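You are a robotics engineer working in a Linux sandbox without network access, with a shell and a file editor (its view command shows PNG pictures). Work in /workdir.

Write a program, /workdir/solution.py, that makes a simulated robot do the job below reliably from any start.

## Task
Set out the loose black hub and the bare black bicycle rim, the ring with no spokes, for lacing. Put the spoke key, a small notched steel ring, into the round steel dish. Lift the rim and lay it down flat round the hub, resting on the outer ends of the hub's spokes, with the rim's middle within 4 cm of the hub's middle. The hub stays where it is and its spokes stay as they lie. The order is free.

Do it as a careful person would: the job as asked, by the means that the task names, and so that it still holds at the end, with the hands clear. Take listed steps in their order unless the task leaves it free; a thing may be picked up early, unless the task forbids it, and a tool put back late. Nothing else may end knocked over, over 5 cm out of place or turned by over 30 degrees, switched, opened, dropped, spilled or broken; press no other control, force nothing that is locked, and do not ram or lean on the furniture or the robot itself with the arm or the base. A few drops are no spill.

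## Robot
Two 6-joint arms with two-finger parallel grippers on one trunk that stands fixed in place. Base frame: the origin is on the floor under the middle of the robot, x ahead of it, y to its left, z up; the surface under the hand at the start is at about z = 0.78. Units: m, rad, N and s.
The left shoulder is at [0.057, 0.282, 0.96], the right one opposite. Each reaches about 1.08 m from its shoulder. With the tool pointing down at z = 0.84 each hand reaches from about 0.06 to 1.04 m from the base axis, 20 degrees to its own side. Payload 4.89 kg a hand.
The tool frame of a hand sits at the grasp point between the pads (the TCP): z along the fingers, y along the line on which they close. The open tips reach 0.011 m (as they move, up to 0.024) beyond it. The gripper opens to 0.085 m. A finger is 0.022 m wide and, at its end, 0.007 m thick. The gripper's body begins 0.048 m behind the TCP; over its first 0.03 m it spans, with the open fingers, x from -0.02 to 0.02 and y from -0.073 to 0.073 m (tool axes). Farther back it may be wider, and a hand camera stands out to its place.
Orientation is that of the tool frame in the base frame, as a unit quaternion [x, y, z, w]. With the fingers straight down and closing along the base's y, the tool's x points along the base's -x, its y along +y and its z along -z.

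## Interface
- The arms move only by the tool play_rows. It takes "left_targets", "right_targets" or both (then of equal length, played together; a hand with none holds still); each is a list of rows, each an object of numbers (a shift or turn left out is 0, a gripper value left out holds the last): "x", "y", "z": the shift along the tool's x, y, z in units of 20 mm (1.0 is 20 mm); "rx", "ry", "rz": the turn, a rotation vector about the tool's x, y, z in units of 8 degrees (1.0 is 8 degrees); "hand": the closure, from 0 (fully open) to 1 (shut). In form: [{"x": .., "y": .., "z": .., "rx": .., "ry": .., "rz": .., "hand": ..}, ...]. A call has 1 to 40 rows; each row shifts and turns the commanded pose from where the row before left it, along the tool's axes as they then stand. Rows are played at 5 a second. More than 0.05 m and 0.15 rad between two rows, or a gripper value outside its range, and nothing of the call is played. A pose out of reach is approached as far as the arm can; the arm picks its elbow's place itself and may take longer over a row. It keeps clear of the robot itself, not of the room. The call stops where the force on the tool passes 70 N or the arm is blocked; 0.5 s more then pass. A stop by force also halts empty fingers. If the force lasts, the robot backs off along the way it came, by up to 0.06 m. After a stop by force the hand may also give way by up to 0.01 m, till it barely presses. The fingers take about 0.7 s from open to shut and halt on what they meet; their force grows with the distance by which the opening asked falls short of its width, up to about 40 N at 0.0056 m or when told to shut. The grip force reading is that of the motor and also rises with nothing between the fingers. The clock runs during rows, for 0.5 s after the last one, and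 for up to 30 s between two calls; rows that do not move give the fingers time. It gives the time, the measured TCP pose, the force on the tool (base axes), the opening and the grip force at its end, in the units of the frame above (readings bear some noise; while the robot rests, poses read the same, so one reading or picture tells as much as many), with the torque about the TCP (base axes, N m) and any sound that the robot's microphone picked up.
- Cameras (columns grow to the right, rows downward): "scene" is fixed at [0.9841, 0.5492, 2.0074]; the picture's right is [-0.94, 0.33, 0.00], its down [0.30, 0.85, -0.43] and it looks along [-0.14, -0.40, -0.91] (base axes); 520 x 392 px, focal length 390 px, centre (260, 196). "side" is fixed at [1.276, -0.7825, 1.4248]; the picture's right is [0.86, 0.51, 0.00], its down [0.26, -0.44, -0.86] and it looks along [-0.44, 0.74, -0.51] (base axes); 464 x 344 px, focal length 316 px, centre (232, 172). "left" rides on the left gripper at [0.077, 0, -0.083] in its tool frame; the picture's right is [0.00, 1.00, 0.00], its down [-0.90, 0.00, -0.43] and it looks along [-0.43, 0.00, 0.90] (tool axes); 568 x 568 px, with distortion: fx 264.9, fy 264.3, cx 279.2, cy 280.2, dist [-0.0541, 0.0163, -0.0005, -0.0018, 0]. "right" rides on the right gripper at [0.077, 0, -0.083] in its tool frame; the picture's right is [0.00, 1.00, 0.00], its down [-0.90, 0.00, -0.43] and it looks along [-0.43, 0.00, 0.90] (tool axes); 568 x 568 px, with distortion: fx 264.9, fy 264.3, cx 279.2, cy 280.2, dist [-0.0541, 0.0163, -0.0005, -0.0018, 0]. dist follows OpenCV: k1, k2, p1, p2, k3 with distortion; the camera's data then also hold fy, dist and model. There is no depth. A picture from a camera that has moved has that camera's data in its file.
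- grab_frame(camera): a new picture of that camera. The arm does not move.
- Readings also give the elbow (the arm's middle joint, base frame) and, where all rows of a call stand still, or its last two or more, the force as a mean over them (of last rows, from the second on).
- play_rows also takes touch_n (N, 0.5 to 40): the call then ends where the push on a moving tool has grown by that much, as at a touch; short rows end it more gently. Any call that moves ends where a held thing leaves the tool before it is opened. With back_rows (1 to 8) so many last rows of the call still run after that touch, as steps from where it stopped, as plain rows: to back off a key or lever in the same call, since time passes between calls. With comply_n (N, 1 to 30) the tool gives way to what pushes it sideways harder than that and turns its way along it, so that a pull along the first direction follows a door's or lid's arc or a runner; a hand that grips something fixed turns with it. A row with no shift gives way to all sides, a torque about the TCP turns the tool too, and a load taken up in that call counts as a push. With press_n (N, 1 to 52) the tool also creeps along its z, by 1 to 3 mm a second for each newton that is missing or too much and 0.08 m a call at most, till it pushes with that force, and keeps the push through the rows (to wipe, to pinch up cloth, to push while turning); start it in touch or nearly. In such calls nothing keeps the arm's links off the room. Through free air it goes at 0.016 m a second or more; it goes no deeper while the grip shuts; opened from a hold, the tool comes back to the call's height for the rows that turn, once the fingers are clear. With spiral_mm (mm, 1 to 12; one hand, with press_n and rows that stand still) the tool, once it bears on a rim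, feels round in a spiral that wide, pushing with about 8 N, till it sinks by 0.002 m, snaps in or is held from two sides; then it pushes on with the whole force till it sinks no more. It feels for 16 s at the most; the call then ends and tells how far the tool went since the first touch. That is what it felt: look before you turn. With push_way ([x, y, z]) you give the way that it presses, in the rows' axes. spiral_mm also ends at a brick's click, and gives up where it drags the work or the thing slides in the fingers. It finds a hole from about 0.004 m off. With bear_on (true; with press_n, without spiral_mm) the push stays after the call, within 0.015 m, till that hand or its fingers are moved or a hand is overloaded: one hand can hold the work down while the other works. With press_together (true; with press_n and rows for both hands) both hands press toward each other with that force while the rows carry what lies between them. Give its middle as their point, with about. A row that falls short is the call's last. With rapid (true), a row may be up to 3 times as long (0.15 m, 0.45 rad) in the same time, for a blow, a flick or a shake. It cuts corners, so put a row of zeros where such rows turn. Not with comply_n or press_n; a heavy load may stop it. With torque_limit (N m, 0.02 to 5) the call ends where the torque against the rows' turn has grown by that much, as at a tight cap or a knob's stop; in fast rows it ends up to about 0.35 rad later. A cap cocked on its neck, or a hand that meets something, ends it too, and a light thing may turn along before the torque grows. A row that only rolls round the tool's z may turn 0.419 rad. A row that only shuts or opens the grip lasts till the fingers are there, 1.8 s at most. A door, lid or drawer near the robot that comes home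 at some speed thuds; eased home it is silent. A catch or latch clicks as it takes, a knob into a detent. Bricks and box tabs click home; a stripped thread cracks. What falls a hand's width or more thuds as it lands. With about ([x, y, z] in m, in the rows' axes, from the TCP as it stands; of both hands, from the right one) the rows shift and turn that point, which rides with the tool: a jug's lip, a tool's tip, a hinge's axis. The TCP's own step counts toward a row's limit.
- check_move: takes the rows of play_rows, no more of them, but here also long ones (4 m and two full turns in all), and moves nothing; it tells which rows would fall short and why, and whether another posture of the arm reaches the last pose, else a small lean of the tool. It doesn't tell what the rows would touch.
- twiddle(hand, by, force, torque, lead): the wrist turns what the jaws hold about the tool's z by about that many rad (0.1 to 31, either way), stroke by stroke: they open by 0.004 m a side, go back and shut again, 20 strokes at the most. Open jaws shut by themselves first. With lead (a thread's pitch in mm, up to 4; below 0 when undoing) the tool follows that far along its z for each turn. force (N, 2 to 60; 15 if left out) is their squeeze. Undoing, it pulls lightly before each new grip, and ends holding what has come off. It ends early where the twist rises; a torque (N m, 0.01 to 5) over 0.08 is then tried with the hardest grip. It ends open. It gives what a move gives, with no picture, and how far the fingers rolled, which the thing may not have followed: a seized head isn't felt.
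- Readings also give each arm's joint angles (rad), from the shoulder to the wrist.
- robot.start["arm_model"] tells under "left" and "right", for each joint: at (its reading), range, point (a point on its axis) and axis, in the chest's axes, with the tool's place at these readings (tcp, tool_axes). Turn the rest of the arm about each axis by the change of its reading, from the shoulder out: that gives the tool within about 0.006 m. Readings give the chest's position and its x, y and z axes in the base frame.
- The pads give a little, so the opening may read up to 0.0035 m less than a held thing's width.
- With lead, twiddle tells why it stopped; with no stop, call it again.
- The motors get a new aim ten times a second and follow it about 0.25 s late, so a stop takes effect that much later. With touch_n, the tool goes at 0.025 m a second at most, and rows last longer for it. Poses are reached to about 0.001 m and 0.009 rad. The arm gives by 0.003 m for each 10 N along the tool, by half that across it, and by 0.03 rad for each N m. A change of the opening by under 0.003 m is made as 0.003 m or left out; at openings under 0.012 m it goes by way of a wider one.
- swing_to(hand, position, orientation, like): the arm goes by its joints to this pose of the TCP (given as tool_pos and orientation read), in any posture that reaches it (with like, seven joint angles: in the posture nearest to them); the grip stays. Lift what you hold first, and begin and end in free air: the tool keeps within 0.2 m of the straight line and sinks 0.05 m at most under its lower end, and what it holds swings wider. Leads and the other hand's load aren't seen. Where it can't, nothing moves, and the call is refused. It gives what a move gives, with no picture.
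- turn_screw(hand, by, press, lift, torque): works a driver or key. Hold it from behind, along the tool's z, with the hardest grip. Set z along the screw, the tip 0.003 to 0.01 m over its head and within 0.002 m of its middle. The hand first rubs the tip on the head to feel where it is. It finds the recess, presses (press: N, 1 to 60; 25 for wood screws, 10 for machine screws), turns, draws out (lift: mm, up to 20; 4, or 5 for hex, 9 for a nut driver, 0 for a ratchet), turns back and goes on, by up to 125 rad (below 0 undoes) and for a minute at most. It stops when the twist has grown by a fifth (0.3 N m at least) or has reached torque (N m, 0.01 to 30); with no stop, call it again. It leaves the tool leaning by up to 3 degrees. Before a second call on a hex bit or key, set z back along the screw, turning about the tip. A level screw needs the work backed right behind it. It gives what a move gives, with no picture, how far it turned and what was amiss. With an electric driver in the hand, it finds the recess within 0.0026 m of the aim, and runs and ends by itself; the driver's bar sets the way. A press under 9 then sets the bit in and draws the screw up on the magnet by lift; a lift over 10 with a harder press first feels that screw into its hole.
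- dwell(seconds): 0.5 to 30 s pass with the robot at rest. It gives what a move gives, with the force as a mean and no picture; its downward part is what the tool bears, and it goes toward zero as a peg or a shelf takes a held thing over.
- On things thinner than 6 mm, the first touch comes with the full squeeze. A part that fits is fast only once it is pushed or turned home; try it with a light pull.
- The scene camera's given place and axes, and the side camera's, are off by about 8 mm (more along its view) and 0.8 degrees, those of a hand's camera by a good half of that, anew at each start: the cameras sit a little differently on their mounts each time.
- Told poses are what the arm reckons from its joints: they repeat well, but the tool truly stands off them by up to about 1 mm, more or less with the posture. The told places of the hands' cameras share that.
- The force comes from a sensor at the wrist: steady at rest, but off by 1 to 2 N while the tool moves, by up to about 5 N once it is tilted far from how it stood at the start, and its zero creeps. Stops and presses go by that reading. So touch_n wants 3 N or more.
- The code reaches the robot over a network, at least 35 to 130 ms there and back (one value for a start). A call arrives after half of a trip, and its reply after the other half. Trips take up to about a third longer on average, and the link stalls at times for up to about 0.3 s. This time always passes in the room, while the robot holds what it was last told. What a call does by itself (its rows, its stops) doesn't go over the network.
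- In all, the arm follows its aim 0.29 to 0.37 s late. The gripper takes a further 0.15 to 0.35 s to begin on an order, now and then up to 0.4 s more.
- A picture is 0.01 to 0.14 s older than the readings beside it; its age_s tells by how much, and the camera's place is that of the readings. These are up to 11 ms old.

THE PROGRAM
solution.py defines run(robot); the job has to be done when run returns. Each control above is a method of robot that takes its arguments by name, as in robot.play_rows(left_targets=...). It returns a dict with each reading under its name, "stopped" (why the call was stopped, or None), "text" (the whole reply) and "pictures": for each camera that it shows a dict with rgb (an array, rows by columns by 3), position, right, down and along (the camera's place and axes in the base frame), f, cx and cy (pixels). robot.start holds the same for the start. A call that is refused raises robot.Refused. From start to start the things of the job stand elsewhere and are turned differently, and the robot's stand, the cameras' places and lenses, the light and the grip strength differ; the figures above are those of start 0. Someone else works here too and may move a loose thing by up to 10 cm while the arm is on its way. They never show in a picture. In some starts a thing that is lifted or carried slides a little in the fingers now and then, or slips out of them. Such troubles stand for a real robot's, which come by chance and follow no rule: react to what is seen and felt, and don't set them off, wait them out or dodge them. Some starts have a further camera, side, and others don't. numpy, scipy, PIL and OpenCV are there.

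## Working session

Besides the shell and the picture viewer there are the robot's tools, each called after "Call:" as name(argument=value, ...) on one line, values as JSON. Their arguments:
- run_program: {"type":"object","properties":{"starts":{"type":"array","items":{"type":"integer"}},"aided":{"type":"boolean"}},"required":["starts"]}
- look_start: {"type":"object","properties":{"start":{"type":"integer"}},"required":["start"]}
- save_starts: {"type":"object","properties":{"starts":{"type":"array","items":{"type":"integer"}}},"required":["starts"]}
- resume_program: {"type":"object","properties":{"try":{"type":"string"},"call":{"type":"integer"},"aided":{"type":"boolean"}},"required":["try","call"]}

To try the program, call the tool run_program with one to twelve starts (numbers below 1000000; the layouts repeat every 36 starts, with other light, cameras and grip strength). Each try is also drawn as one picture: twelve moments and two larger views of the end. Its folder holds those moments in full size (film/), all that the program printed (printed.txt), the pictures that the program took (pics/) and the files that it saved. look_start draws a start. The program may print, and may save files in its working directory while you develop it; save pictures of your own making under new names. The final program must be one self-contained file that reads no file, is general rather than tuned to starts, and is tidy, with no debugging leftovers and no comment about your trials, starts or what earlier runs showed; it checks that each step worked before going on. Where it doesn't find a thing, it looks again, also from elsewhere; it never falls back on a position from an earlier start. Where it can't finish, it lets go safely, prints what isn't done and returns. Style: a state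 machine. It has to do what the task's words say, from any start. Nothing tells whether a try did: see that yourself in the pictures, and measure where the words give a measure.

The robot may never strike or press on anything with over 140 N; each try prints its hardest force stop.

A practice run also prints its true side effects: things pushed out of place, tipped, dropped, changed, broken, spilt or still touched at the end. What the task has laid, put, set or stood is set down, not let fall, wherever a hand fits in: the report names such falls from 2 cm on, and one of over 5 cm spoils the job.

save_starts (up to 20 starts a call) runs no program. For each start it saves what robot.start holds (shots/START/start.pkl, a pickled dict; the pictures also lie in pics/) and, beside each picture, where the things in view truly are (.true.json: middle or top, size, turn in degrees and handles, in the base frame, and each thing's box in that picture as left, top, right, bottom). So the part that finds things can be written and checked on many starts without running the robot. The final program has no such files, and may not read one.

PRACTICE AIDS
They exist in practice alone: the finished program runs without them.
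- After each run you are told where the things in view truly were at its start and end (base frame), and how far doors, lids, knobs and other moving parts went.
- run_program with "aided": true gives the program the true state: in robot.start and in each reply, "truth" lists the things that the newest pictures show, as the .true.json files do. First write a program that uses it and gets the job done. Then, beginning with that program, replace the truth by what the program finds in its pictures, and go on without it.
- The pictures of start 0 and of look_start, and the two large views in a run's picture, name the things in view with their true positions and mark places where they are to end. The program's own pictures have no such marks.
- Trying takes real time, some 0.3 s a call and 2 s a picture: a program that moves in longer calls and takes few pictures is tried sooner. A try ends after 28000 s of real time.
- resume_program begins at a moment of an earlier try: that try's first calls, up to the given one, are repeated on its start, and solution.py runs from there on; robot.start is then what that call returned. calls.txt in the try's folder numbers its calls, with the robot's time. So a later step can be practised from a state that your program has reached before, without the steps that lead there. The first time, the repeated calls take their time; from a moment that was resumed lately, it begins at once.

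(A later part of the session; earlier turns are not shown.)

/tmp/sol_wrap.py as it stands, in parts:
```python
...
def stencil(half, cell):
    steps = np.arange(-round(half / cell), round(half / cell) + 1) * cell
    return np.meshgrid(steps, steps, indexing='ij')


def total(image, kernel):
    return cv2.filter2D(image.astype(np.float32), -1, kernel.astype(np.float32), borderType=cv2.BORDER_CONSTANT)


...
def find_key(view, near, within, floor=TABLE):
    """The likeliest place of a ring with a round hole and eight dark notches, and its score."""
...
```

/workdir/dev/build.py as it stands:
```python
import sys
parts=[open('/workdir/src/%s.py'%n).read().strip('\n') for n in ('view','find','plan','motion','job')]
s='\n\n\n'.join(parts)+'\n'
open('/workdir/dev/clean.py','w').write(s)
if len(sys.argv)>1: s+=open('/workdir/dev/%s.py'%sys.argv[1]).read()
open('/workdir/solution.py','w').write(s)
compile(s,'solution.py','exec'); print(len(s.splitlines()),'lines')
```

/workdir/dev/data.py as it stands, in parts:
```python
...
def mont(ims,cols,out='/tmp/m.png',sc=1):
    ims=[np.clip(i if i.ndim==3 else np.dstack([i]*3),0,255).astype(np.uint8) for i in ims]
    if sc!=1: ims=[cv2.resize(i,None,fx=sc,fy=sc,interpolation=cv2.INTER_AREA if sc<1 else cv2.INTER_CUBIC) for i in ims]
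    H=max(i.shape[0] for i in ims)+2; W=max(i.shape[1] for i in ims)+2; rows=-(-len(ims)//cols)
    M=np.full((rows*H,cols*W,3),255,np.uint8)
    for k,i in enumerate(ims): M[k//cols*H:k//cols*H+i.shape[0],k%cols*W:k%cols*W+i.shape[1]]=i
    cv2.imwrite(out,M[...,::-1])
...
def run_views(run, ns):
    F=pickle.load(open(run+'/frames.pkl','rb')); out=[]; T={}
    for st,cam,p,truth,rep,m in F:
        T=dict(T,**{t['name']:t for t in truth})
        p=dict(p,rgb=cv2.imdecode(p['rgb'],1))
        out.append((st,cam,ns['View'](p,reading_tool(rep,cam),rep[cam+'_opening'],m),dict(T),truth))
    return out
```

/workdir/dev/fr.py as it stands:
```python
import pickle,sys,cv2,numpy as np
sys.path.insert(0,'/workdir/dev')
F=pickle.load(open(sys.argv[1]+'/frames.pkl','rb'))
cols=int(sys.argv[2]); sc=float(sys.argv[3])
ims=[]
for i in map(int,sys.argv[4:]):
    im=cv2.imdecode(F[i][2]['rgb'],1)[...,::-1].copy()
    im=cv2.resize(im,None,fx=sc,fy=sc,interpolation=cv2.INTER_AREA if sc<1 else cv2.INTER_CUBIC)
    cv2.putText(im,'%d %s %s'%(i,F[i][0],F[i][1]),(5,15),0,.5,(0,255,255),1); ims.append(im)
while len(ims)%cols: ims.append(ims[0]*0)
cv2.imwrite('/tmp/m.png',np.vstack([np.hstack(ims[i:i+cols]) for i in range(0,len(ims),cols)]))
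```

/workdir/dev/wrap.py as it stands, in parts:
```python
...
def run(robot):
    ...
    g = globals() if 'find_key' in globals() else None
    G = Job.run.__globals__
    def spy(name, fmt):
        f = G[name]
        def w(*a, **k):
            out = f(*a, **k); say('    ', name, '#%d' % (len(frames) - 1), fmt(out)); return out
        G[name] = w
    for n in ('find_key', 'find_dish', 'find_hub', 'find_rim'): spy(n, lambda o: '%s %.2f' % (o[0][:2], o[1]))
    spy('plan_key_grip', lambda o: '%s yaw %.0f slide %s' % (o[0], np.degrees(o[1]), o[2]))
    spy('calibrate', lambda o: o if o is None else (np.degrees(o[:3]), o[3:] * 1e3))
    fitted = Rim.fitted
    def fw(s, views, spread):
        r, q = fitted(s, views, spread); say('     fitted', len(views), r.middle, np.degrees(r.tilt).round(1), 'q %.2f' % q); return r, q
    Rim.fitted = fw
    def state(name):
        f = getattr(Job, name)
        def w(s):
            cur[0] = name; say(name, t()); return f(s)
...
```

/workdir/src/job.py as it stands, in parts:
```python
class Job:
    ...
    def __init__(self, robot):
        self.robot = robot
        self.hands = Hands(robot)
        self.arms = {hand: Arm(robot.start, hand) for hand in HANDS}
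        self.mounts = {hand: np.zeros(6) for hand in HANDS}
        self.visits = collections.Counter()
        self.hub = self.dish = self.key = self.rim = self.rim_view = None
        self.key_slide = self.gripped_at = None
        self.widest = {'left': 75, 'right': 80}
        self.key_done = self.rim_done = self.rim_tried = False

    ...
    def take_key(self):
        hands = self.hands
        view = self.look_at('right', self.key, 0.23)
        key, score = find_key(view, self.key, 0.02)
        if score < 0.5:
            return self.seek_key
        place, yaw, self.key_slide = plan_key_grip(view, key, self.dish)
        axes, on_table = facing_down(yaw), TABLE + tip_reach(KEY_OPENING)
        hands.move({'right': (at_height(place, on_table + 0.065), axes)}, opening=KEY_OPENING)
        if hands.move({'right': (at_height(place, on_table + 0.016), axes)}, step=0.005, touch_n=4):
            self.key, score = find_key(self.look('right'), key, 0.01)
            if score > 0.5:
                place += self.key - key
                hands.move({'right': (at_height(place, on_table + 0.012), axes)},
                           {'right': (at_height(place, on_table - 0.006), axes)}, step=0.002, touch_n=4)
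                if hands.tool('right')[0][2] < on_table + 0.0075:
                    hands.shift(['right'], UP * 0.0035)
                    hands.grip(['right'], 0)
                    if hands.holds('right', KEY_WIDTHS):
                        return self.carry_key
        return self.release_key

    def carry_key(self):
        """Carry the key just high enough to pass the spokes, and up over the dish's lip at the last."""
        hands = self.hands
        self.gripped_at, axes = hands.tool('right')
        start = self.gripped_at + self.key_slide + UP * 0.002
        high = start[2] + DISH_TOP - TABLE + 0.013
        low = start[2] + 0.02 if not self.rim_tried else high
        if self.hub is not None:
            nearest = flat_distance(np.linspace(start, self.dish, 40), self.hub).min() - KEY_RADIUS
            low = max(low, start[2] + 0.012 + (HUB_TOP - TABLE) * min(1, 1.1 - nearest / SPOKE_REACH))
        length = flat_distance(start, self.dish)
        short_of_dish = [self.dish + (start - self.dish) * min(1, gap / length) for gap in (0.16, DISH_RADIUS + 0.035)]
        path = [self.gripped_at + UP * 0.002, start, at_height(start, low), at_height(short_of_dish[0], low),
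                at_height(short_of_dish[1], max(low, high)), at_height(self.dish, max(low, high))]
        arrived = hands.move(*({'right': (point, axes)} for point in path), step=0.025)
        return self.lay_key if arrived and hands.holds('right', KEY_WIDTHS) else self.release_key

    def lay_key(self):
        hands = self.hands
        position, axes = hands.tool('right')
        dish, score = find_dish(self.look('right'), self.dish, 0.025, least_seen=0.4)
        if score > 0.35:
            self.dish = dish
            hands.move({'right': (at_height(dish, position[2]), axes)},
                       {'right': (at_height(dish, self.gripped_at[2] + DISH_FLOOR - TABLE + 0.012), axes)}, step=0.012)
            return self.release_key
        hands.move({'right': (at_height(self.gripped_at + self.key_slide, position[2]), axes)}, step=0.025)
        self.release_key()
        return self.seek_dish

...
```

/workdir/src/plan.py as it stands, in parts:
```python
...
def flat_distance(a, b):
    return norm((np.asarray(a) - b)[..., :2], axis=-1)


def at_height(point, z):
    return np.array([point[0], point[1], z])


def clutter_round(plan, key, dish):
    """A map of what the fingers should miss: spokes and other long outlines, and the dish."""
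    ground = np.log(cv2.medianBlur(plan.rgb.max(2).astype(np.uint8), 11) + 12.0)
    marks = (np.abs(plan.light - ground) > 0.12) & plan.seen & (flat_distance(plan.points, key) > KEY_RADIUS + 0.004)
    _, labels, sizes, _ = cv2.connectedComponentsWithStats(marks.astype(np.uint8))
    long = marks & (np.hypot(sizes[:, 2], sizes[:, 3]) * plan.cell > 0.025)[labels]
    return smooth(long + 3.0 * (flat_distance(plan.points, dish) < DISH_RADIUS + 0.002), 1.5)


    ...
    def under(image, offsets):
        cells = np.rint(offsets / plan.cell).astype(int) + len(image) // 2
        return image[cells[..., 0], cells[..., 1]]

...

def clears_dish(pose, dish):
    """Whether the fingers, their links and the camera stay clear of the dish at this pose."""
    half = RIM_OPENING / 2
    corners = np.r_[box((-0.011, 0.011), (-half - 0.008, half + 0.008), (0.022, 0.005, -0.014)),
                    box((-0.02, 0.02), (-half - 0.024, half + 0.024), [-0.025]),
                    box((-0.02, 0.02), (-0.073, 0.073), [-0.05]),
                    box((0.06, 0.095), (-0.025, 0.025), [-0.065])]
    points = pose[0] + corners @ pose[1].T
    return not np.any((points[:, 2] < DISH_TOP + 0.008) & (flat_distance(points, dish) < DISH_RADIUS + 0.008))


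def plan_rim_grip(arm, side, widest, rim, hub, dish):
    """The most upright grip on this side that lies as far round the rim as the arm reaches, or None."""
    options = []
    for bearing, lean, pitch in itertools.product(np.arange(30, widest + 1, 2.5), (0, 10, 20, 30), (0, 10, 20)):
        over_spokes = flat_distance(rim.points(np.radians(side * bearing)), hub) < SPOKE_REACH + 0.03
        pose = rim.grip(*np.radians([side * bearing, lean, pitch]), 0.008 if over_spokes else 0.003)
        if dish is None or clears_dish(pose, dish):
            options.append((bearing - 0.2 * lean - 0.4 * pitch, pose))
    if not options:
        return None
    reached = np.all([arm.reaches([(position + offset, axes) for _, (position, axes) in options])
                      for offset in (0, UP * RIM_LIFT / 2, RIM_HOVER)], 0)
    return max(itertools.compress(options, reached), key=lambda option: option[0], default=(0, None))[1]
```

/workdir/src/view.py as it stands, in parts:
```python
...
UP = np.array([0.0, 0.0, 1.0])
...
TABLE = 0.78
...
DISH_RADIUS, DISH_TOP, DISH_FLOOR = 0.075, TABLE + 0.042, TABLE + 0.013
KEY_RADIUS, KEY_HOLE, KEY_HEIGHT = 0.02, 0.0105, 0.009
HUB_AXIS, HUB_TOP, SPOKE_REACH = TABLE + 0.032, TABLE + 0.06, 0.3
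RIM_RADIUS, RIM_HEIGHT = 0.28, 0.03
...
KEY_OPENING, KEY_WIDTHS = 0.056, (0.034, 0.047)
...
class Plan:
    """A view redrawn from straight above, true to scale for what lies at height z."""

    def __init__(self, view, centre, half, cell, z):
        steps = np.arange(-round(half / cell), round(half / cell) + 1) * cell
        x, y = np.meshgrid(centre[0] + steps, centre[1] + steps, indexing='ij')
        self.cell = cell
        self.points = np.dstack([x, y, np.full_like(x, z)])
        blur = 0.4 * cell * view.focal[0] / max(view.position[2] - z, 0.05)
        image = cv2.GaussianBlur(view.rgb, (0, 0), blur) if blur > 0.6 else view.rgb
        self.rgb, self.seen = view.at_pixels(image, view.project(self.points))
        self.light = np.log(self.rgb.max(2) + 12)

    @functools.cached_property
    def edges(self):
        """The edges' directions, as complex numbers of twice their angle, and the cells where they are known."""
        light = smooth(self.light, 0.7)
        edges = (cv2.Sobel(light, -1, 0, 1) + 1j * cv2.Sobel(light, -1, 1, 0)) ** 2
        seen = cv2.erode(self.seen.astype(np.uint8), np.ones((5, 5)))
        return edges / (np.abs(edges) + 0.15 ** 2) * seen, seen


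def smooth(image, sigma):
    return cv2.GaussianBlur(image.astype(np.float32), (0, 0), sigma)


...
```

```bash
cd /workdir && python3 - <<'E'
import re
p=open('src/plan.py').read()
a=p.index('def clutter_round'); b=p.index('def clears_dish')
new='''def long_marks(plan, key):
    """The cells round the key that show spokes and other long outlines."""
    ground = np.log(cv2.medianBlur(plan.rgb.max(2).astype(np.uint8), 11) + 12.0)
    marks = (np.abs(plan.light - ground) > 0.12) & plan.seen & (flat_distance(plan.points, key) > KEY_RADIUS + 0.004)
    _, labels, sizes, _ = cv2.connectedComponentsWithStats(marks.astype(np.uint8))
    return marks & (np.hypot(sizes[:, 2], sizes[:, 3]) * plan.cell > 0.025)[labels]


def spoke_over(plan, marks, key, hub):
    """The end and the direction of the outermost spoke that passes over the key, or None."""
    out = (key - hub)[:2]
    steps = np.arange(-0.12, 0.12, 0.002)
    spokes = []
    for angle in np.arctan2(out[1], out[0]) + np.radians(np.arange(-30, 30, 0.5)):
        along, across = np.array([np.cos(angle), np.sin(angle)]), np.array([-np.sin(angle), np.cos(angle)])
        reach = out @ along + steps
        shaft = steps[(reach > 0.08) & (reach < SPOKE_LENGTH - 0.015) & (np.abs(steps) > KEY_RADIUS + 0.004)]
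        for offset in np.arange(-KEY_RADIUS - 0.001, KEY_RADIUS + 0.0015, 0.001):
            line = offset * across + np.outer(shaft, along)
            seen = plan.under(plan.seen, line)
            if abs(out @ across + offset) < 0.05 and seen.sum() > 20 and plan.under(marks, line)[seen].mean() > 0.85:
                spokes.append((key[:2] + offset * across + (SPOKE_LENGTH - out @ along) * along, along))
    return min(spokes, key=lambda spoke: spoke[0][0], default=None)


def plan_key_grip(view, key, dish, hub):
    """Where to pinch the key, the hand's yaw, and the way to take it into the open, as shifts from there."""
    plan = Plan(view, key, 0.14, 0.001, key[2])
    marks = long_marks(plan, key)
    clutter = smooth(marks + 3.0 * (flat_distance(plan.points, dish) < DISH_RADIUS + 0.002), 1.5)
    x, y = stencil(0.045, plan.cell)
    overhead = total(clutter, np.hypot(x, y) < 0.036)
    slides = [np.zeros(2)] + [length * np.array([np.cos(way), np.sin(way)])
                              for length in (0.03, 0.05, 0.09) for way in np.radians(range(0, 360, 20))]
    spoke = None if hub is None else spoke_over(plan, marks, key, hub)
    if spoke is not None:
        end, along = spoke
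        past_end = along * ((end - key[:2]) @ along + 2 * KEY_RADIUS)
        slides = [past_end] + (slides if flat_distance(key, hub) < SPOKE_LENGTH - 0.08 else [])

    options = []
    for yaw in np.radians(range(-90, 91, 10)):
        ahead = np.array([np.cos(yaw), np.sin(yaw)])
        along, across = np.abs(x * ahead[0] + y * ahead[1]), np.abs(y * ahead[0] - x * ahead[1])
        opened, shut = (total(clutter, (along < 0.013) & (across > KEY_RADIUS) & (across < outer))
                        for outer in (KEY_OPENING / 2 + 0.01, KEY_RADIUS + 0.01))
        for offset, slide in itertools.product((0 * ahead, 0.006 * ahead, -0.006 * ahead), slides):
            cost = (2 * plan.under(opened, offset) + 2 * plan.under(shut, np.linspace(offset, offset + slide, 15)).mean()
                    + 0.3 * plan.under(overhead, slide) + 100 * norm(slide) + 3000 * norm(offset) + 4 * abs(yaw))
            options.append((cost, key + np.r_[offset, 0], yaw, slide))
    _, place, yaw, slide = min(options, key=lambda option: option[0])
    way = [np.r_[0, 0, 0.002], np.r_[slide, 0.002]]
    if spoke is not None and slide is past_end:
        # A spoke that drops off the key goes on quivering and wanders off, unless its end is steadied.
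        over_end = end - key[:2]
        way += [np.r_[slide, 0.012], np.r_[over_end, 0.012]] + [np.r_[over_end, 0.0]] * 4 + [np.r_[over_end, 0.012]]
    return place, yaw, way


'''
p=p[:a]+new+p[b:]
open('src/plan.py','w').write(p)
v=open('src/view.py').read()
v=v.replace("HUB_AXIS, HUB_TOP, SPOKE_REACH = TABLE + 0.032, TABLE + 0.06, 0.3","HUB_AXIS, HUB_TOP, SPOKE_LENGTH = TABLE + 0.032, TABLE + 0.06, 0.28")
v=v.replace('''    @functools.cached_property
    def edges''','''    def under(self, image, offsets):
        """A map's values at these offsets from its middle."""
        cells = np.clip(np.rint(offsets / self.cell).astype(int) + len(image) // 2, 0, len(image) - 1)
        return image[cells[..., 0], cells[..., 1]]

    @functools.cached_property
    def edges''')
open('src/view.py','w').write(v)
p=open('src/plan.py').read().replace("SPOKE_REACH + 0.03","SPOKE_LENGTH + 0.05"); open('src/plan.py','w').write(p)
j=open('src/job.py').read()
j=j.replace("self.key_slide = self.gripped_at = None","self.key_way = self.gripped_at = None")
j=j.replace("place, yaw, self.key_slide = plan_key_grip(view, key, self.dish)","place, yaw, self.key_way = plan_key_grip(view, key, self.dish, None if self.rim_tried else self.hub)")
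j=j.replace('''        start = self.gripped_at + self.key_slide + UP * 0.002
        high = start[2] + DISH_TOP - TABLE + 0.013
        low = start[2] + 0.02 if not self.rim_tried else high
''','''        path = [self.gripped_at + shift for shift in self.key_way]
        start, level = path[-1], self.gripped_at[2]
        high = level + DISH_TOP - TABLE + 0.015
        low = level + 0.022 if not self.rim_tried else high
''')
j=j.replace("low = max(low, start[2] + 0.012 + (HUB_TOP - TABLE) * min(1, 1.1 - nearest / SPOKE_REACH))","low = max(low, level + 0.014 + (HUB_TOP - TABLE) * min(1, 1.15 - nearest / SPOKE_LENGTH))")
j=j.replace('''        path = [self.gripped_at + UP * 0.002, start, at_height(start, low), at_height(short_of_dish[0], low),
                at_height(short_of_dish[1], max(low, high)), at_height(self.dish, max(low, high))]''','''        path += [at_height(start, low), at_height(short_of_dish[0], low),
                 at_height(short_of_dish[1], max(low, high)), at_height(self.dish, max(low, high))]''')
j=j.replace("self.gripped_at + self.key_slide,","self.gripped_at + self.key_way[1],")
j=j.replace("{'left': 75, 'right': 80}","{'left': 75, 'right': 105}")
open('src/job.py','w').write(j)
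w=open('dev/wrap.py').read()
w=w.replace("'%s yaw %.0f slide %s' % (o[0], np.degrees(o[1]), o[2]))","'%s yaw %.0f slide %s dab %s' % (o[0], np.degrees(o[1]), o[2][1], o[2][4:5]))")
w=w.replace("    spy('calibrate',","    spy('plan_rim_grip', lambda o: o and 'bearing %.0f z %s' % (np.degrees(np.arctan2(abs(o[0][1]-job.rim.middle[1]), job.rim.middle[0]-o[0][0])), o[1][:, 2]))\n    spy('calibrate',")
open('dev/wrap.py','w').write(w)
E
python3 dev/build.py wrap; cat > /tmp/a.py <<'E'
import sys,time; sys.path.insert(0,'/workdir/dev')
from data import *; import clean as C
ims=[]
for run in ('runs/011_start34','runs/010_start12','runs/011_start2','runs/011_start7'):
    V=run_views(run,vars(C))
    v=[v for v in V if v[0]=='take_key'][0]; T=v[3]; v=v[2]
    key=C.find_key(v,np.array(T['spoke key']['centre']),.02)[0]; hub=np.array(T['spoked rear hub']['centre']); dish=np.array(T['steel parts dish']['centre'])
    p=C.Plan(v,key,.14,.001,key[2]); m=C.long_marks(p,key)
    t=time.time(); s=C.spoke_over(p,m,key,hub); t1=time.time(); r=C.plan_key_grip(v,key,dish,hub); print(run,s,t1-t,time.time()-t1,r[0],np.degrees(r[1]),r[2][1],r[2][4:5])
    im=p.rgb.copy(); im[m]=(255,0,0)
    if s: 
        e=((s[0]-key[:2])/.001+140); f=e-s[1]*100
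        cv2.line(im,(int(e[1]),int(e[0])),(int(f[1]),int(f[0])),(0,255,0),1)
    ims.append(im[::-1,::-1])
mont(ims,2,sc=1.8)
E
python3 /tmp/a.py
```

```text
911 lines
runs/011_start34 (array([0.5093, 0.0392]), array([-0.3601, -0.9329])) 0.09025979042053223 0.24533748626708984 [0.5218 0.0268 0.789 ] 40.0 [-0.0138 -0.0357  0.002 ] [array([-0.0171,  0.0085,  0.    ])]
runs/010_start12 (array([0.5091, 0.0395]), array([-0.3673, -0.9301])) 0.11873841285705566 0.3947157859802246 [0.5441 0.1876 0.789 ] -10.0 [-0.0282  0.0103  0.002 ] []
runs/011_start2 None 0.09485769271850586 0.3759126663208008 [0.4316 0.1246 0.789 ] 0.0 [0.    0.    0.002] []
runs/011_start7 None 0.10117721557617188 0.39084792137145996 [0.4402 0.1362 0.789 ] 0.0 [0.    0.    0.002] []
```

View /tmp/m.png

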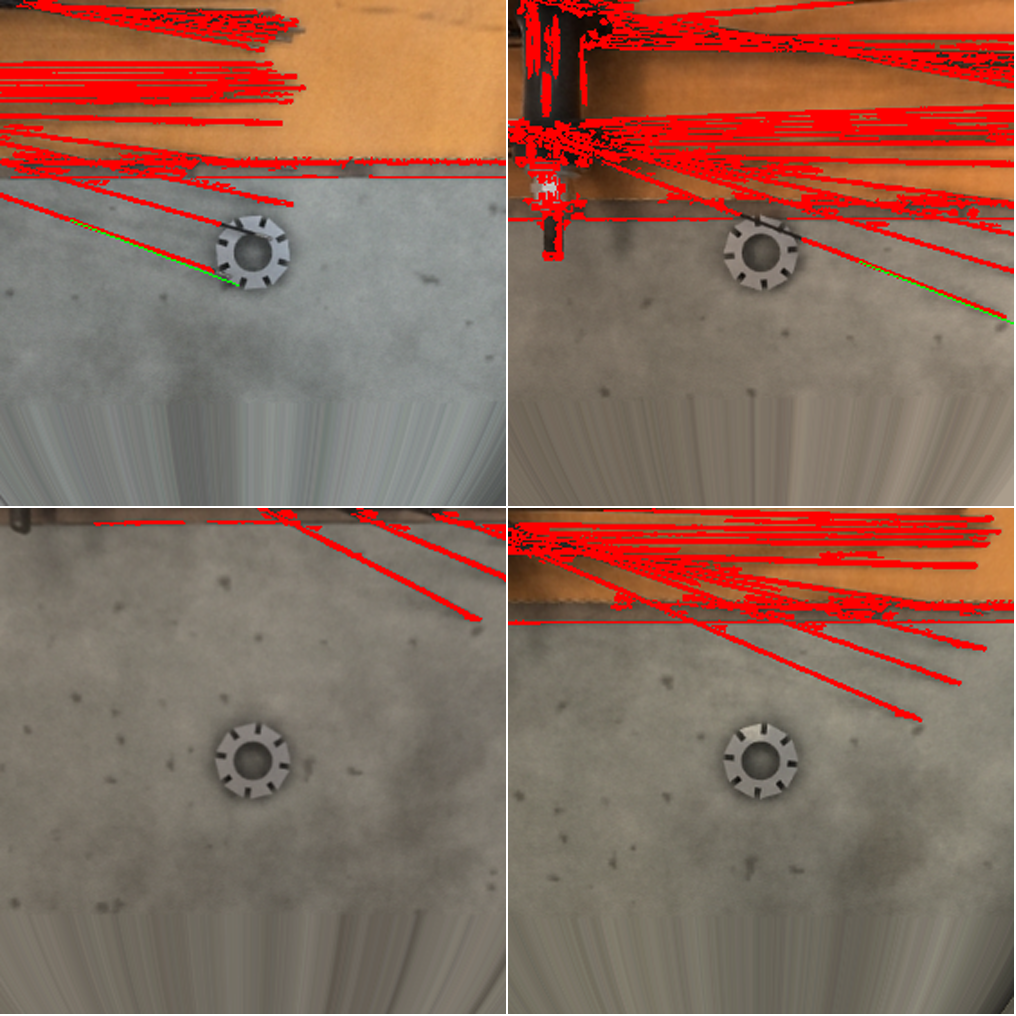

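```bash
cd /workdir
cat > dev/summ.py <<'E'
import sys,glob,re
for f in sorted(glob.glob('/workdir/runs/%s_start*/log.txt'%sys.argv[1])):
    L=open(f).read().splitlines()
    g=lambda k:[l.strip() for l in L if k in l]
    tilt=[int(l.split('tilt')[1]) for l in g('TRUE bicycle')]
    print(f.split('/')[-2],'key x%d rim x%d'%(sum(l.startswith('take_key') for l in L),sum(l.startswith('take_rim') for l in L)),
      [x.split('] ',1)[1] for x in g('plan_key_grip')][-1:], [x.split('bearing')[-1] for x in g('plan_rim_grip')[:2]],'tilts',tilt[:4],
      'F',re.findall(r', ([\d.]+)\)',g("('l'")[0])[:1] if g("('l'") else '', 'hub',[x[20:] for x in g('TRUE spoked')], 'q',min([float(x.split('q ')[1]) for x in g('fitted')] or [0]))
E
```

```text
(no output)
```

Call:
run_program(starts=[34,14,3,31,25,26], aided=true)

```text
start 34: the program ran to its end; ended at 106 s after 63 calls; force stops 0; side effects: none; picture: runs/018_start34/film.png
truly, at the start (base frame, m): spoke key middle [0.526, 0.031, 0.784], turned 94.0 degrees; steel parts dish middle [0.389, -0.191, 0.801], turned -42.0 degrees; bicycle rim middle [1.046, 0.246, 0.799], turned -87.0 degrees; spoked rear hub middle [0.637, 0.29, 0.812], turned -90.0 degrees; reflector bag middle [0.632, -0.214, 0.811], turned -90.0 degrees; spoke middle [0.622, 0.429, 0.809], turned to 80.3 degrees (shut -132.0, open 132.0); spoke middle [0.546, 0.422, 0.805], turned to 61.5 degrees (shut -132.0, open 132.0); spoke middle [0.653, 0.433, 0.808], turned to 69.9 degrees (shut -132.0, open 132.0); spoke middle [0.619, 0.442, 0.804], turned to 38.1 degrees (shut -132.0, open 132.0); spoke middle [0.561, 0.437, 0.798], turned to 17.8 degrees (shut -132.0, open 132.0); spoke middle [0.657, 0.444, 0.802], turned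 to 27.4 degrees (shut -132.0, open 132.0); spoke middle [0.616, 0.445, 0.796], turned to -5.2 degrees (shut -132.0, open 132.0); spoke middle [0.611, 0.424, 0.787], turned to -89.2 degrees (shut -132.0, open 132.0); spoke middle [0.601, 0.431, 0.788], turned to -68.9 degrees (shut -132.0, open 132.0); spoke middle [0.582, 0.441, 0.791], turned to -25.8 degrees (shut -132.0, open 132.0); spoke middle [0.614, 0.438, 0.79], turned to -48.0 degrees (shut -132.0, open 132.0)
truly, at the end (base frame, m): spoke key middle [0.394, -0.188, 0.798], turned 90.0 degrees; steel parts dish middle [0.389, -0.191, 0.801], turned -42.0 degrees; bicycle rim middle [0.637, 0.29, 0.802], turned -87.0 degrees; spoked rear hub middle [0.637, 0.29, 0.813], turned -90.0 degrees; rear axle nut middle [0.37, -0.39, 0.784], turned -90.0 degrees; front axle nut middle [0.38, -0.425, 0.784], turned -90.0 degrees; reflector bag middle [0.632, -0.214, 0.811], turned -90.0 degrees; spanner middle [0.43, -0.5, 0.784], turned -8.0 degrees; spoke middle [0.546, 0.422, 0.805], turned to 61.1 degrees (shut -132.0, open 132.0); spoke middle [0.561, 0.438, 0.799], turned to 17.4 degrees (shut -132.0, open 132.0); spoke middle [0.581, 0.441, 0.791], turned to -26.2 degrees (shut -132.0, open 132.0); spoke middle [0.619, 0.442, 0.804], turned to 37.8 degrees (shut -132.0, open 132.0); spoke middle [0.616, 0.446, 0.797], turned to -5.5 degrees (shut -132.0, open 132.0); spoke middle [0.622, 0.429, 0.809], turned to 79.9 degrees (shut -132.0, open 132.0); spoke middle [0.601, 0.432, 0.788], turned to -69.2 degrees (shut -132.0, open 132.0); spoke middle [0.614, 0.438, 0.79], turned to -48.4 degrees (shut -132.0, open 132.0)
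truly, parts that move: spoke turns from -132 (shut) to 132 (open) degrees: 80.3 at the start, 80.3 to 80.3 on the way, 80.3 at the end; spoke turns from -132 (shut) to 132 (open) degrees: 61.5 at the start, 61.5 to 61.5 on the way, 61.5 at the end; spoke turns from -132 (shut) to 132 (open) degrees: 69.9 at the start, 69.9 to 69.9 on the way, 69.9 at the end; spoke turns from -132 (shut) to 132 (open) degrees: 38.1 at the start, 38.1 to 38.1 on the way, 38.1 at the end; spoke turns from -132 (shut) to 132 (open) degrees: 17.8 at the start, 17.4 to 17.8 on the way, 17.4 at the end; spoke turns from -132 (shut) to 132 (open) degrees: 27.4 at the start, 27.4 to 27.4 on the way, 27.4 at the end; spoke turns from -132 (shut) to 132 (open) degrees: -5.2 at the start, -5.5 to -5.2 on the way, -5.5 at the end; spoke turns from -132 (shut) to 132 (open) degrees: -89.2 at the start, -89.2 to -89.2 on the way, -89.2 at the end
Done: the key is in the dish and the rim lies 2 mm off the middle of the hub.

start 14: the program ran to its end; ended at 150 s after 82 calls; force stops 0; side effects: none; picture: runs/018_start14/film.png
truly, at the start (base frame, m): spoke key middle [0.554, 0.076, 0.784], turned 104.0 degrees; steel parts dish middle [0.481, -0.077, 0.801], turned 62.0 degrees; bicycle rim middle [1.096, 0.246, 0.799], turned -87.0 degrees; spoked rear hub middle [0.687, 0.29, 0.812], turned -90.0 degrees; spoke middle [0.672, 0.429, 0.809], turned to 80.3 degrees (shut -132.0, open 132.0); reflector bag middle [0.682, -0.214, 0.811], turned -90.0 degrees; spoke middle [0.669, 0.442, 0.804], turned to 38.1 degrees (shut -132.0, open 132.0); spoke middle [0.703, 0.433, 0.808], turned to 69.9 degrees (shut -132.0, open 132.0); spoke middle [0.707, 0.444,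 0.802], turned to 27.3 degrees (shut -132.0, open 132.0); spoke middle [0.596, 0.422, 0.805], turned to 61.4 degrees (shut -132.0, open 132.0); spoke middle [0.666, 0.445, 0.796], turned to -5.2 degrees (shut -132.0, open 132.0); spoke middle [0.611, 0.437, 0.798], turned to 17.8 degrees (shut -132.0, open 132.0); spoke middle [0.71, 0.445, 0.794], turned to -16.0 degrees (shut -132.0, open 132.0); spoke middle [0.632, 0.441, 0.791], turned to -25.9 degrees (shut -132.0, open 132.0); spoke middle [0.664, 0.438, 0.79], turned to -48.1 degrees (shut -132.0, open 132.0); spoke middle [0.651, 0.431, 0.788], turned to -68.9 degrees (shut -132.0, open 132.0)
truly, at the end (base frame, m): spoke key middle [0.482, -0.075, 0.798], turned 104.0 degrees; steel parts dish middle [0.481, -0.077, 0.801], turned 62.0 degrees; bicycle rim middle [0.689, 0.292, 0.802], turned -81.0 degrees; spoked rear hub middle [0.687, 0.29, 0.813], turned -90.0 degrees; rear axle nut middle [0.42, -0.39, 0.784], turned -90.0 degrees; front axle nut middle [0.43, -0.425, 0.784], turned -90.0 degrees; spanner middle [0.48, -0.5, 0.784], turned -8.0 degrees; reflector bag middle [0.682, -0.214, 0.811], turned -90.0 degrees; spoke middle [0.596, 0.422, 0.805], turned to 61.7 degrees (shut -132.0, open 132.0); spoke middle [0.611, 0.437, 0.799], turned to 18.1 degrees (shut -132.0, open 132.0); spoke middle [0.632, 0.441, 0.791], turned to -25.6 degrees (shut -132.0, open 132.0); spoke middle [0.669, 0.442, 0.804], turned to 38.4 degrees (shut -132.0, open 132.0); spoke middle [0.666, 0.445, 0.797], turned to -4.9 degrees (shut -132.0, open 132.0); sponge middle [0.42, -0.62, 0.796]; spoke middle [0.672, 0.429, 0.809], turned to 80.5 degrees (shut -132.0, open 132.0); spoke middle [0.651, 0.431, 0.788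], turned to -68.7 degrees (shut -132.0, open 132.0)
truly, parts that move: spoke turns from -132 (shut) to 132 (open) degrees: 80.3 at the start, 80.3 to 80.3 on the way, 80.3 at the end; spoke turns from -132 (shut) to 132 (open) degrees: 38.1 at the start, 38.1 to 38.1 on the way, 38.1 at the end; spoke turns from -132 (shut) to 132 (open) degrees: 69.9 at the start, 69.9 to 69.9 on the way, 69.9 at the end; spoke turns from -132 (shut) to 132 (open) degrees: 27.3 at the start, 27.3 to 27.3 on the way, 27.3 at the end; spoke turns from -132 (shut) to 132 (open) degrees: 61.4 at the start, 61.4 to 61.4 on the way, 61.4 at the end; spoke turns from -132 (shut) to 132 (open) degrees: -5.2 at the start, -5.2 to -5.2 on the way, -5.2 at the end; spoke turns from -132 (shut) to 132 (open) degrees: 17.8 at the start, 17.8 to 18.1 on the way, 18.1 at the end; spoke turns from -132 (shut) to 132 (open) degrees: -16 at the start, -16 to -16 on the way, -16 at the end
Done: the key is in the dish and the rim lies 4 mm off the middle of the hub.

start 3: the program ran to its end; ended at 110 s after 65 calls; force stops 0; side effects: none; picture: runs/018_start3/film.png
truly, at the start (base frame, m): spoke key middle [0.488, 0.035, 0.784], turned -40.0 degrees; steel parts dish middle [0.445, -0.329, 0.801], turned 94.0 degrees; bicycle rim middle [1.046, 0.196, 0.799], turned -87.0 degrees; spoked rear hub middle [0.637, 0.24, 0.812], turned -90.0 degrees; reflector bag middle [0.632, -0.264, 0.811], turned -90.0 degrees; green parts bag middle [0.837, -0.23, 0.811], turned -90.0 degrees; wrapped seat post middle [0.833, -0.311, 0.796], turned -90.0 degrees; bolt bag middle [0.875, -0.272, 0.835], turned -90.0 degrees; spoke middle [0.559, 0.117, 0.808], turned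 to -102.4 degrees (shut -132.0, open 132.0); black wrapped seat post middle [0.804, -0.407, 0.798], turned -90.0 degrees; black wrapped seat post middle [0.79, -0.432, 0.798], turned -90.0 degrees; spoke middle [0.569, 0.099, 0.805], turned to -60.9 degrees (shut -132.0, open 132.0); spoke middle [0.546, 0.372, 0.805], turned to 61.4 degrees (shut -132.0, open 132.0); spoke middle [0.622, 0.101, 0.809], turned to -80.5 degrees (shut -132.0, open 132.0); spoke middle [0.579, 0.087, 0.798], turned to -17.8 degrees (shut -132.0, open 132.0); spoke middle [0.618, 0.088, 0.804], turned to -38.4 degrees (shut -132.0, open 132.0)
truly, at the end (base frame, m): spoke key middle [0.448, -0.328, 0.798], turned -45.0 degrees; steel parts dish middle [0.445, -0.329, 0.801], turned 94.0 degrees; bicycle rim middle [0.638, 0.237, 0.802], turned -87.0 degrees; spoked rear hub middle [0.637, 0.24, 0.813], turned -90.0 degrees; rear axle nut middle [0.37, -0.44, 0.784], turned -90.0 degrees; reflector bag middle [0.632, -0.264, 0.811], turned -90.0 degrees; front axle nut middle [0.38, -0.475, 0.784], turned -90.0 degrees; spanner middle [0.43, -0.55, 0.784], turned -8.0 degrees; spoke middle [0.561, 0.388, 0.799], turned to 17.8 degrees (shut -132.0, open 132.0); spoke middle [0.546, 0.372, 0.805], turned to 61.4 degrees (shut -132.0, open 132.0); spoke middle [0.581, 0.391, 0.791], turned to -25.9 degrees (shut -132.0, open 132.0); spoke middle [0.619, 0.392, 0.804], turned to 38.1 degrees (shut -132.0, open 132.0); spoke middle [0.616, 0.395, 0.797], turned to -5.2 degrees (shut -132.0, open 132.0); spoke middle [0.622, 0.379, 0.809], turned to 80.2 degrees (shut -132.0, open 132.0); spoke middle [0.601, 0.382, 0.788], turned to -68.9 degrees (shut -132.0, open 132.0); spoke middle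 [0.614, 0.388, 0.79], turned to -48.1 degrees (shut -132.0, open 132.0)
truly, parts that move: spoke turns from -132 (shut) to 132 (open) degrees: -102.4 at the start, -102.4 to -102.4 on the way, -102.4 at the end; spoke turns from -132 (shut) to 132 (open) degrees: -60.9 at the start, -60.9 to -60.9 on the way, -60.9 at the end; spoke turns from -132 (shut) to 132 (open) degrees: 61.4 at the start, 61.4 to 61.4 on the way, 61.4 at the end; spoke turns from -132 (shut) to 132 (open) degrees: -80.5 at the start, -80.5 to -80.5 on the way, -80.5 at the end; spoke turns from -132 (shut) to 132 (open) degrees: -17.8 at the start, -17.8 to -17.8 on the way, -17.8 at the end; spoke turns from -132 (shut) to 132 (open) degrees: -38.4 at the start, -38.4 to -38.4 on the way, -38.4 at the end; spoke turns from -132 (shut) to 132 (open) degrees: 17.8 at the start, 17.8 to 17.8 on the way, 17.8 at the end; spoke turns from -132 (shut) to 132 (open) degrees: 80.2 at the start, 80.2 to 80.2 on the way, 80.2 at the end
Done: the key is in the dish and the rim lies 3 mm off the middle of the hub.

start 31: the program ran to its end; ended at 105 s after 65 calls; force stops 0; side effects: none; picture: runs/018_start31/film.png
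truly, at the start (base frame, m): spoke key middle [0.484, 0.004, 0.784], turned 108.0 degrees; steel parts dish middle [0.454, -0.25, 0.801], turned 135.0 degrees; bicycle rim middle [1.046, 0.196, 0.799], turned -87.0 degrees; spoked rear hub middle [0.637, 0.24, 0.812], turned -90.0 degrees; reflector bag middle [0.632, -0.264, 0.811], turned -90.0 degrees; spoke middle [0.546, 0.372, 0.805], turned to 61.4 degrees (shut -132.0, open 132.0); spoke middle [0.561, 0.387, 0.798], turned to 17.8 degrees (shut -132.0, open 132.0); spoke middle [0.622, 0.379, 0.809], turned to 80.2 degrees (shut -132.0, open 132.0); spoke middle [0.619, 0.392, 0.804], turned to 38.1 degrees (shut -132.0, open 132.0); spoke middle [0.581, 0.391, 0.791], turned to -25.9 degrees (shut -132.0, open 132.0); spoke middle [0.653, 0.383, 0.808], turned to 69.9 degrees (shut -132.0, open 132.0); spoke middle [0.616, 0.395, 0.796], turned to -5.2 degrees (shut -132.0, open 132.0); spoke middle [0.601, 0.381, 0.788], turned to -68.9 degrees (shut -132.0, open 132.0); spoke middle [0.611, 0.374, 0.787], turned to -89.2 degrees (shut -132.0, open 132.0); spoke middle [0.614, 0.388, 0.79], turned to -48.1 degrees (shut -132.0, open 132.0); spoke middle [0.657, 0.394, 0.802], turned to 27.3 degrees (shut -132.0, open 132.0)
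truly, at the end (base frame, m): spoke key middle [0.454, -0.25, 0.798], turned 108.0 degrees; steel parts dish middle [0.454, -0.25, 0.801], turned 135.0 degrees; bicycle rim middle [0.637, 0.24, 0.802], turned -87.0 degrees; spoked rear hub middle [0.637, 0.24, 0.813], turned -90.0 degrees; rear axle nut middle [0.37, -0.44, 0.784], turned -90.0 degrees; reflector bag middle [0.632, -0.264, 0.811], turned -90.0 degrees; front axle nut middle [0.38, -0.475, 0.784], turned -90.0 degrees; spanner middle [0.43, -0.55, 0.784], turned -8.0 degrees; spoke middle [0.561, 0.388, 0.799], turned to 17.7 degrees (shut -132.0, open 132.0); spoke middle [0.546, 0.372, 0.805], turned to 61.4 degrees (shut -132.0, open 132.0); spoke middle [0.581, 0.391, 0.791], turned to -25.9 degrees (shut -132.0, open 132.0); spoke middle [0.619, 0.392, 0.804], turned to 38.1 degrees (shut -132.0, open 132.0); spoke middle [0.616, 0.395, 0.797], turned to -5.2 degrees (shut -132.0, open 132.0); spoke middle [0.622, 0.379, 0.809], turned to 80.2 degrees (shut -132.0, open 132.0); spoke middle [0.601, 0.382, 0.788], turned to -68.9 degrees (shut -132.0, open 132.0); spoke middle [0.614, 0.388, 0.79], turned to -48.1 degrees (shut -132.0, open 132.0)
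truly, parts that move: spoke turns from -132 (shut) to 132 (open) degrees: 61.4 at the start, 61.4 to 61.4 on the way, 61.4 at the end; spoke turns from -132 (shut) to 132 (open) degrees: 17.8 at the start, 17.7 to 17.8 on the way, 17.7 at the end; spoke turns from -132 (shut) to 132 (open) degrees: 80.2 at the start, 80.2 to 80.2 on the way, 80.2 at the end; spoke turns from -132 (shut) to 132 (open) degrees: 38.1 at the start, 38.1 to 38.1 on the way, 38.1 at the end; spoke turns from -132 (shut) to 132 (open) degrees: -25.9 at the start, -25.9 to -25.9 on the way, -25.9 at the end; spoke turns from -132 (shut) to 132 (open) degrees: 69.9 at the start, 69.9 to 69.9 on the way, 69.9 at the end; spoke turns from -132 (shut) to 132 (open) degrees: -5.2 at the start, -5.2 to -5.2 on the way, -5.2 at the end; spoke turns from -132 (shut) to 132 (open) degrees: -68.9 at the start, -68.9 to -68.9 on the way, -68.9 at the end
Done: the key is in the dish and the rim lies 1 mm off the middle of the hub.

start 25: the program ran to its end; ended at 116 s after 70 calls; force stops 0; side effects: none; picture: runs/018_start25/film.png
truly, at the start (base frame, m): spoke key middle [0.387, 0.099, 0.784], turned -137.0 degrees; steel parts dish middle [0.424, -0.036, 0.801], turned 177.0 degrees; bicycle rim middle [1.046, 0.246, 0.799], turned -87.0 degrees; spoked rear hub middle [0.637, 0.29, 0.812], turned -90.0 degrees; reflector bag middle [0.632, -0.214, 0.811], turned -90.0 degrees; spoke middle [0.546, 0.422, 0.805], turned to 61.4 degrees (shut -132.0, open 132.0); spoke middle [0.622, 0.429, 0.809], turned to 80.2 degrees (shut -132.0, open 132.0); spoke middle [0.561, 0.437, 0.798], turned to 17.8 degrees (shut -132.0, open 132.0); spoke middle [0.619, 0.442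, 0.804], turned to 38.1 degrees (shut -132.0, open 132.0); spoke middle [0.653, 0.433, 0.808], turned to 69.9 degrees (shut -132.0, open 132.0); spoke middle [0.616, 0.445, 0.796], turned to -5.2 degrees (shut -132.0, open 132.0); spoke middle [0.582, 0.441, 0.791], turned to -25.9 degrees (shut -132.0, open 132.0); spoke middle [0.657, 0.444, 0.802], turned to 27.3 degrees (shut -132.0, open 132.0); spoke middle [0.614, 0.438, 0.79], turned to -48.1 degrees (shut -132.0, open 132.0); spoke middle [0.601, 0.431, 0.788], turned to -68.9 degrees (shut -132.0, open 132.0); spoke middle [0.611, 0.424, 0.787], turned to -89.2 degrees (shut -132.0, open 132.0)
truly, at the end (base frame, m): spoke key middle [0.42, -0.035, 0.798], turned -135.0 degrees; steel parts dish middle [0.424, -0.036, 0.801], turned 177.0 degrees; bicycle rim middle [0.636, 0.291, 0.802], turned -82.0 degrees; spoked rear hub middle [0.637, 0.29, 0.813], turned -90.0 degrees; rear axle nut middle [0.37, -0.39, 0.784], turned -90.0 degrees; front axle nut middle [0.38, -0.425, 0.784], turned -90.0 degrees; reflector bag middle [0.632, -0.214, 0.811], turned -90.0 degrees; spanner middle [0.43, -0.5, 0.784], turned -8.0 degrees; spoke middle [0.546, 0.422, 0.805], turned to 61.4 degrees (shut -132.0, open 132.0); spoke middle [0.561, 0.438, 0.799], turned to 17.7 degrees (shut -132.0, open 132.0); spoke middle [0.582, 0.441, 0.791], turned to -25.9 degrees (shut -132.0, open 132.0); spoke middle [0.619, 0.442, 0.804], turned to 38.1 degrees (shut -132.0, open 132.0); spoke middle [0.616, 0.445, 0.797], turned to -5.2 degrees (shut -132.0, open 132.0); spoke middle [0.622, 0.429, 0.809], turned to 80.2 degrees (shut -132.0, open 132.0); spoke middle [0.601, 0.432, 0.788], turned to -69.0 degrees (shut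 -132.0, open 132.0); spoke middle [0.614, 0.438, 0.79], turned to -48.1 degrees (shut -132.0, open 132.0)
truly, parts that move: spoke turns from -132 (shut) to 132 (open) degrees: 61.4 at the start, 61.4 to 61.4 on the way, 61.4 at the end; spoke turns from -132 (shut) to 132 (open) degrees: 80.2 at the start, 80.2 to 80.2 on the way, 80.2 at the end; spoke turns from -132 (shut) to 132 (open) degrees: 17.8 at the start, 17.7 to 17.8 on the way, 17.7 at the end; spoke turns from -132 (shut) to 132 (open) degrees: 38.1 at the start, 38.1 to 38.1 on the way, 38.1 at the end; spoke turns from -132 (shut) to 132 (open) degrees: 69.9 at the start, 69.9 to 69.9 on the way, 69.9 at the end; spoke turns from -132 (shut) to 132 (open) degrees: -5.2 at the start, -5.2 to -5.2 on the way, -5.2 at the end; spoke turns from -132 (shut) to 132 (open) degrees: -25.9 at the start, -25.9 to -25.9 on the way, -25.9 at the end; spoke turns from -132 (shut) to 132 (open) degrees: 27.3 at the start, 27.3 to 27.3 on the way, 27.3 at the end
Done: the key is in the dish and the rim lies 2 mm off the middle of the hub.

start 26: the program ran to its end; ended at 145 s after 91 calls; force stops 0; side effects: none; picture: runs/018_start26/film.png
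truly, at the start (base frame, m): spoke key middle [0.43, 0.156, 0.784], turned -79.0 degrees; steel parts dish middle [0.335, -0.019, 0.801], turned 93.0 degrees; bicycle rim middle [0.996, 0.246, 0.799], turned -87.0 degrees; spoked rear hub middle [0.587, 0.29, 0.812], turned -90.0 degrees; spoke middle [0.568, 0.138, 0.804], turned to -38.4 degrees (shut -132.0, open 132.0); spoke middle [0.606, 0.141, 0.806], turned to -49.1 degrees (shut -132.0, open 132.0); spoke middle [0.572, 0.151, 0.809], turned to -80.5 degrees (shut -132.0, open 132.0); spoke middle [0.564, 0.134, 0.796], turned to 4.9 degrees (shut -132.0, open 132.0); spoke middle [0.529, 0.137, 0.798], turned to -17.8 degrees (shut -132.0, open 132.0); spoke middle [0.608, 0.134, 0.798], turned to -5.9 degrees (shut -132.0, open 132.0); spoke middle [0.519, 0.149, 0.805], turned to -60.9 degrees (shut -132.0, open 132.0); spoke middle [0.603, 0.155, 0.809], turned to -90.7 degrees (shut -132.0, open 132.0); spoke middle [0.54, 0.138, 0.791], turned to 25.7 degrees (shut -132.0, open 132.0); reflector bag middle [0.582, -0.214, 0.811], turned -90.0 degrees; spoke middle [0.561, 0.142, 0.79], turned to 47.8 degrees (shut -132.0, open 132.0); spoke middle [0.611, 0.139, 0.791], turned to 37.2 degrees (shut -132.0, open 132.0)
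truly, at the end (base frame, m): spoke key middle [0.337, -0.018, 0.798], turned -79.0 degrees; steel parts dish middle [0.335, -0.019, 0.801], turned 93.0 degrees; bicycle rim middle [0.585, 0.29, 0.802], turned -86.0 degrees; spoked rear hub middle [0.587, 0.29, 0.813], turned -90.0 degrees; rear axle nut middle [0.32, -0.39, 0.784], turned -90.0 degrees; reflector bag middle [0.582, -0.214, 0.811], turned -90.0 degrees; front axle nut middle [0.33, -0.425, 0.784], turned -90.0 degrees; spanner middle [0.38, -0.5, 0.784], turned -8.0 degrees; spoke middle [0.511, 0.437, 0.799], turned to 18.1 degrees (shut -132.0, open 132.0); spoke middle [0.496, 0.422, 0.805], turned to 61.8 degrees (shut -132.0, open 132.0); spoke middle [0.532, 0.441, 0.791], turned to -25.6 degrees (shut -132.0, open 132.0); spoke middle [0.569, 0.442, 0.804], turned to 38.4 degrees (shut -132.0, open 132.0); spoke middle [0.566, 0.445, 0.797], turned to -4.9 degrees (shut -132.0, open 132.0); spoke middle [0.572, 0.429, 0.809], turned to 80.6 degrees (shut -132.0, open 132.0); spoke middle [0.564, 0.438, 0.79], turned to -47.8 degrees (shut -132.0, open 132.0); spoke middle [0.551, 0.431, 0.788], turned to -68.6 degrees (shut -132.0, open 132.0)
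truly, parts that move: spoke turns from -132 (shut) to 132 (open) degrees: -38.4 at the start, -38.4 to -38.4 on the way, -38.4 at the end; spoke turns from -132 (shut) to 132 (open) degrees: -49.1 at the start, -49.1 to -49.1 on the way, -49.1 at the end; spoke turns from -132 (shut) to 132 (open) degrees: -80.5 at the start, -80.5 to -80.5 on the way, -80.5 at the end; spoke turns from -132 (shut) to 132 (open) degrees: 4.9 at the start, 4.9 to 4.9 on the way, 4.9 at the end; spoke turns from -132 (shut) to 132 (open) degrees: -17.8 at the start, -17.8 to -17.8 on the way, -17.8 at the end; spoke turns from -132 (shut) to 132 (open) degrees: -5.9 at the start, -5.9 to -5.9 on the way, -5.9 at the end; spoke turns from -132 (shut) to 132 (open) degrees: -60.9 at the start, -60.9 to -60.9 on the way, -60.9 at the end; spoke turns from -132 (shut) to 132 (open) degrees: -90.7 at the start, -90.7 to -90.7 on the way, -90.7 at the end
Done: the key is in the dish and the rim lies 1 mm off the middle of the hub.
```

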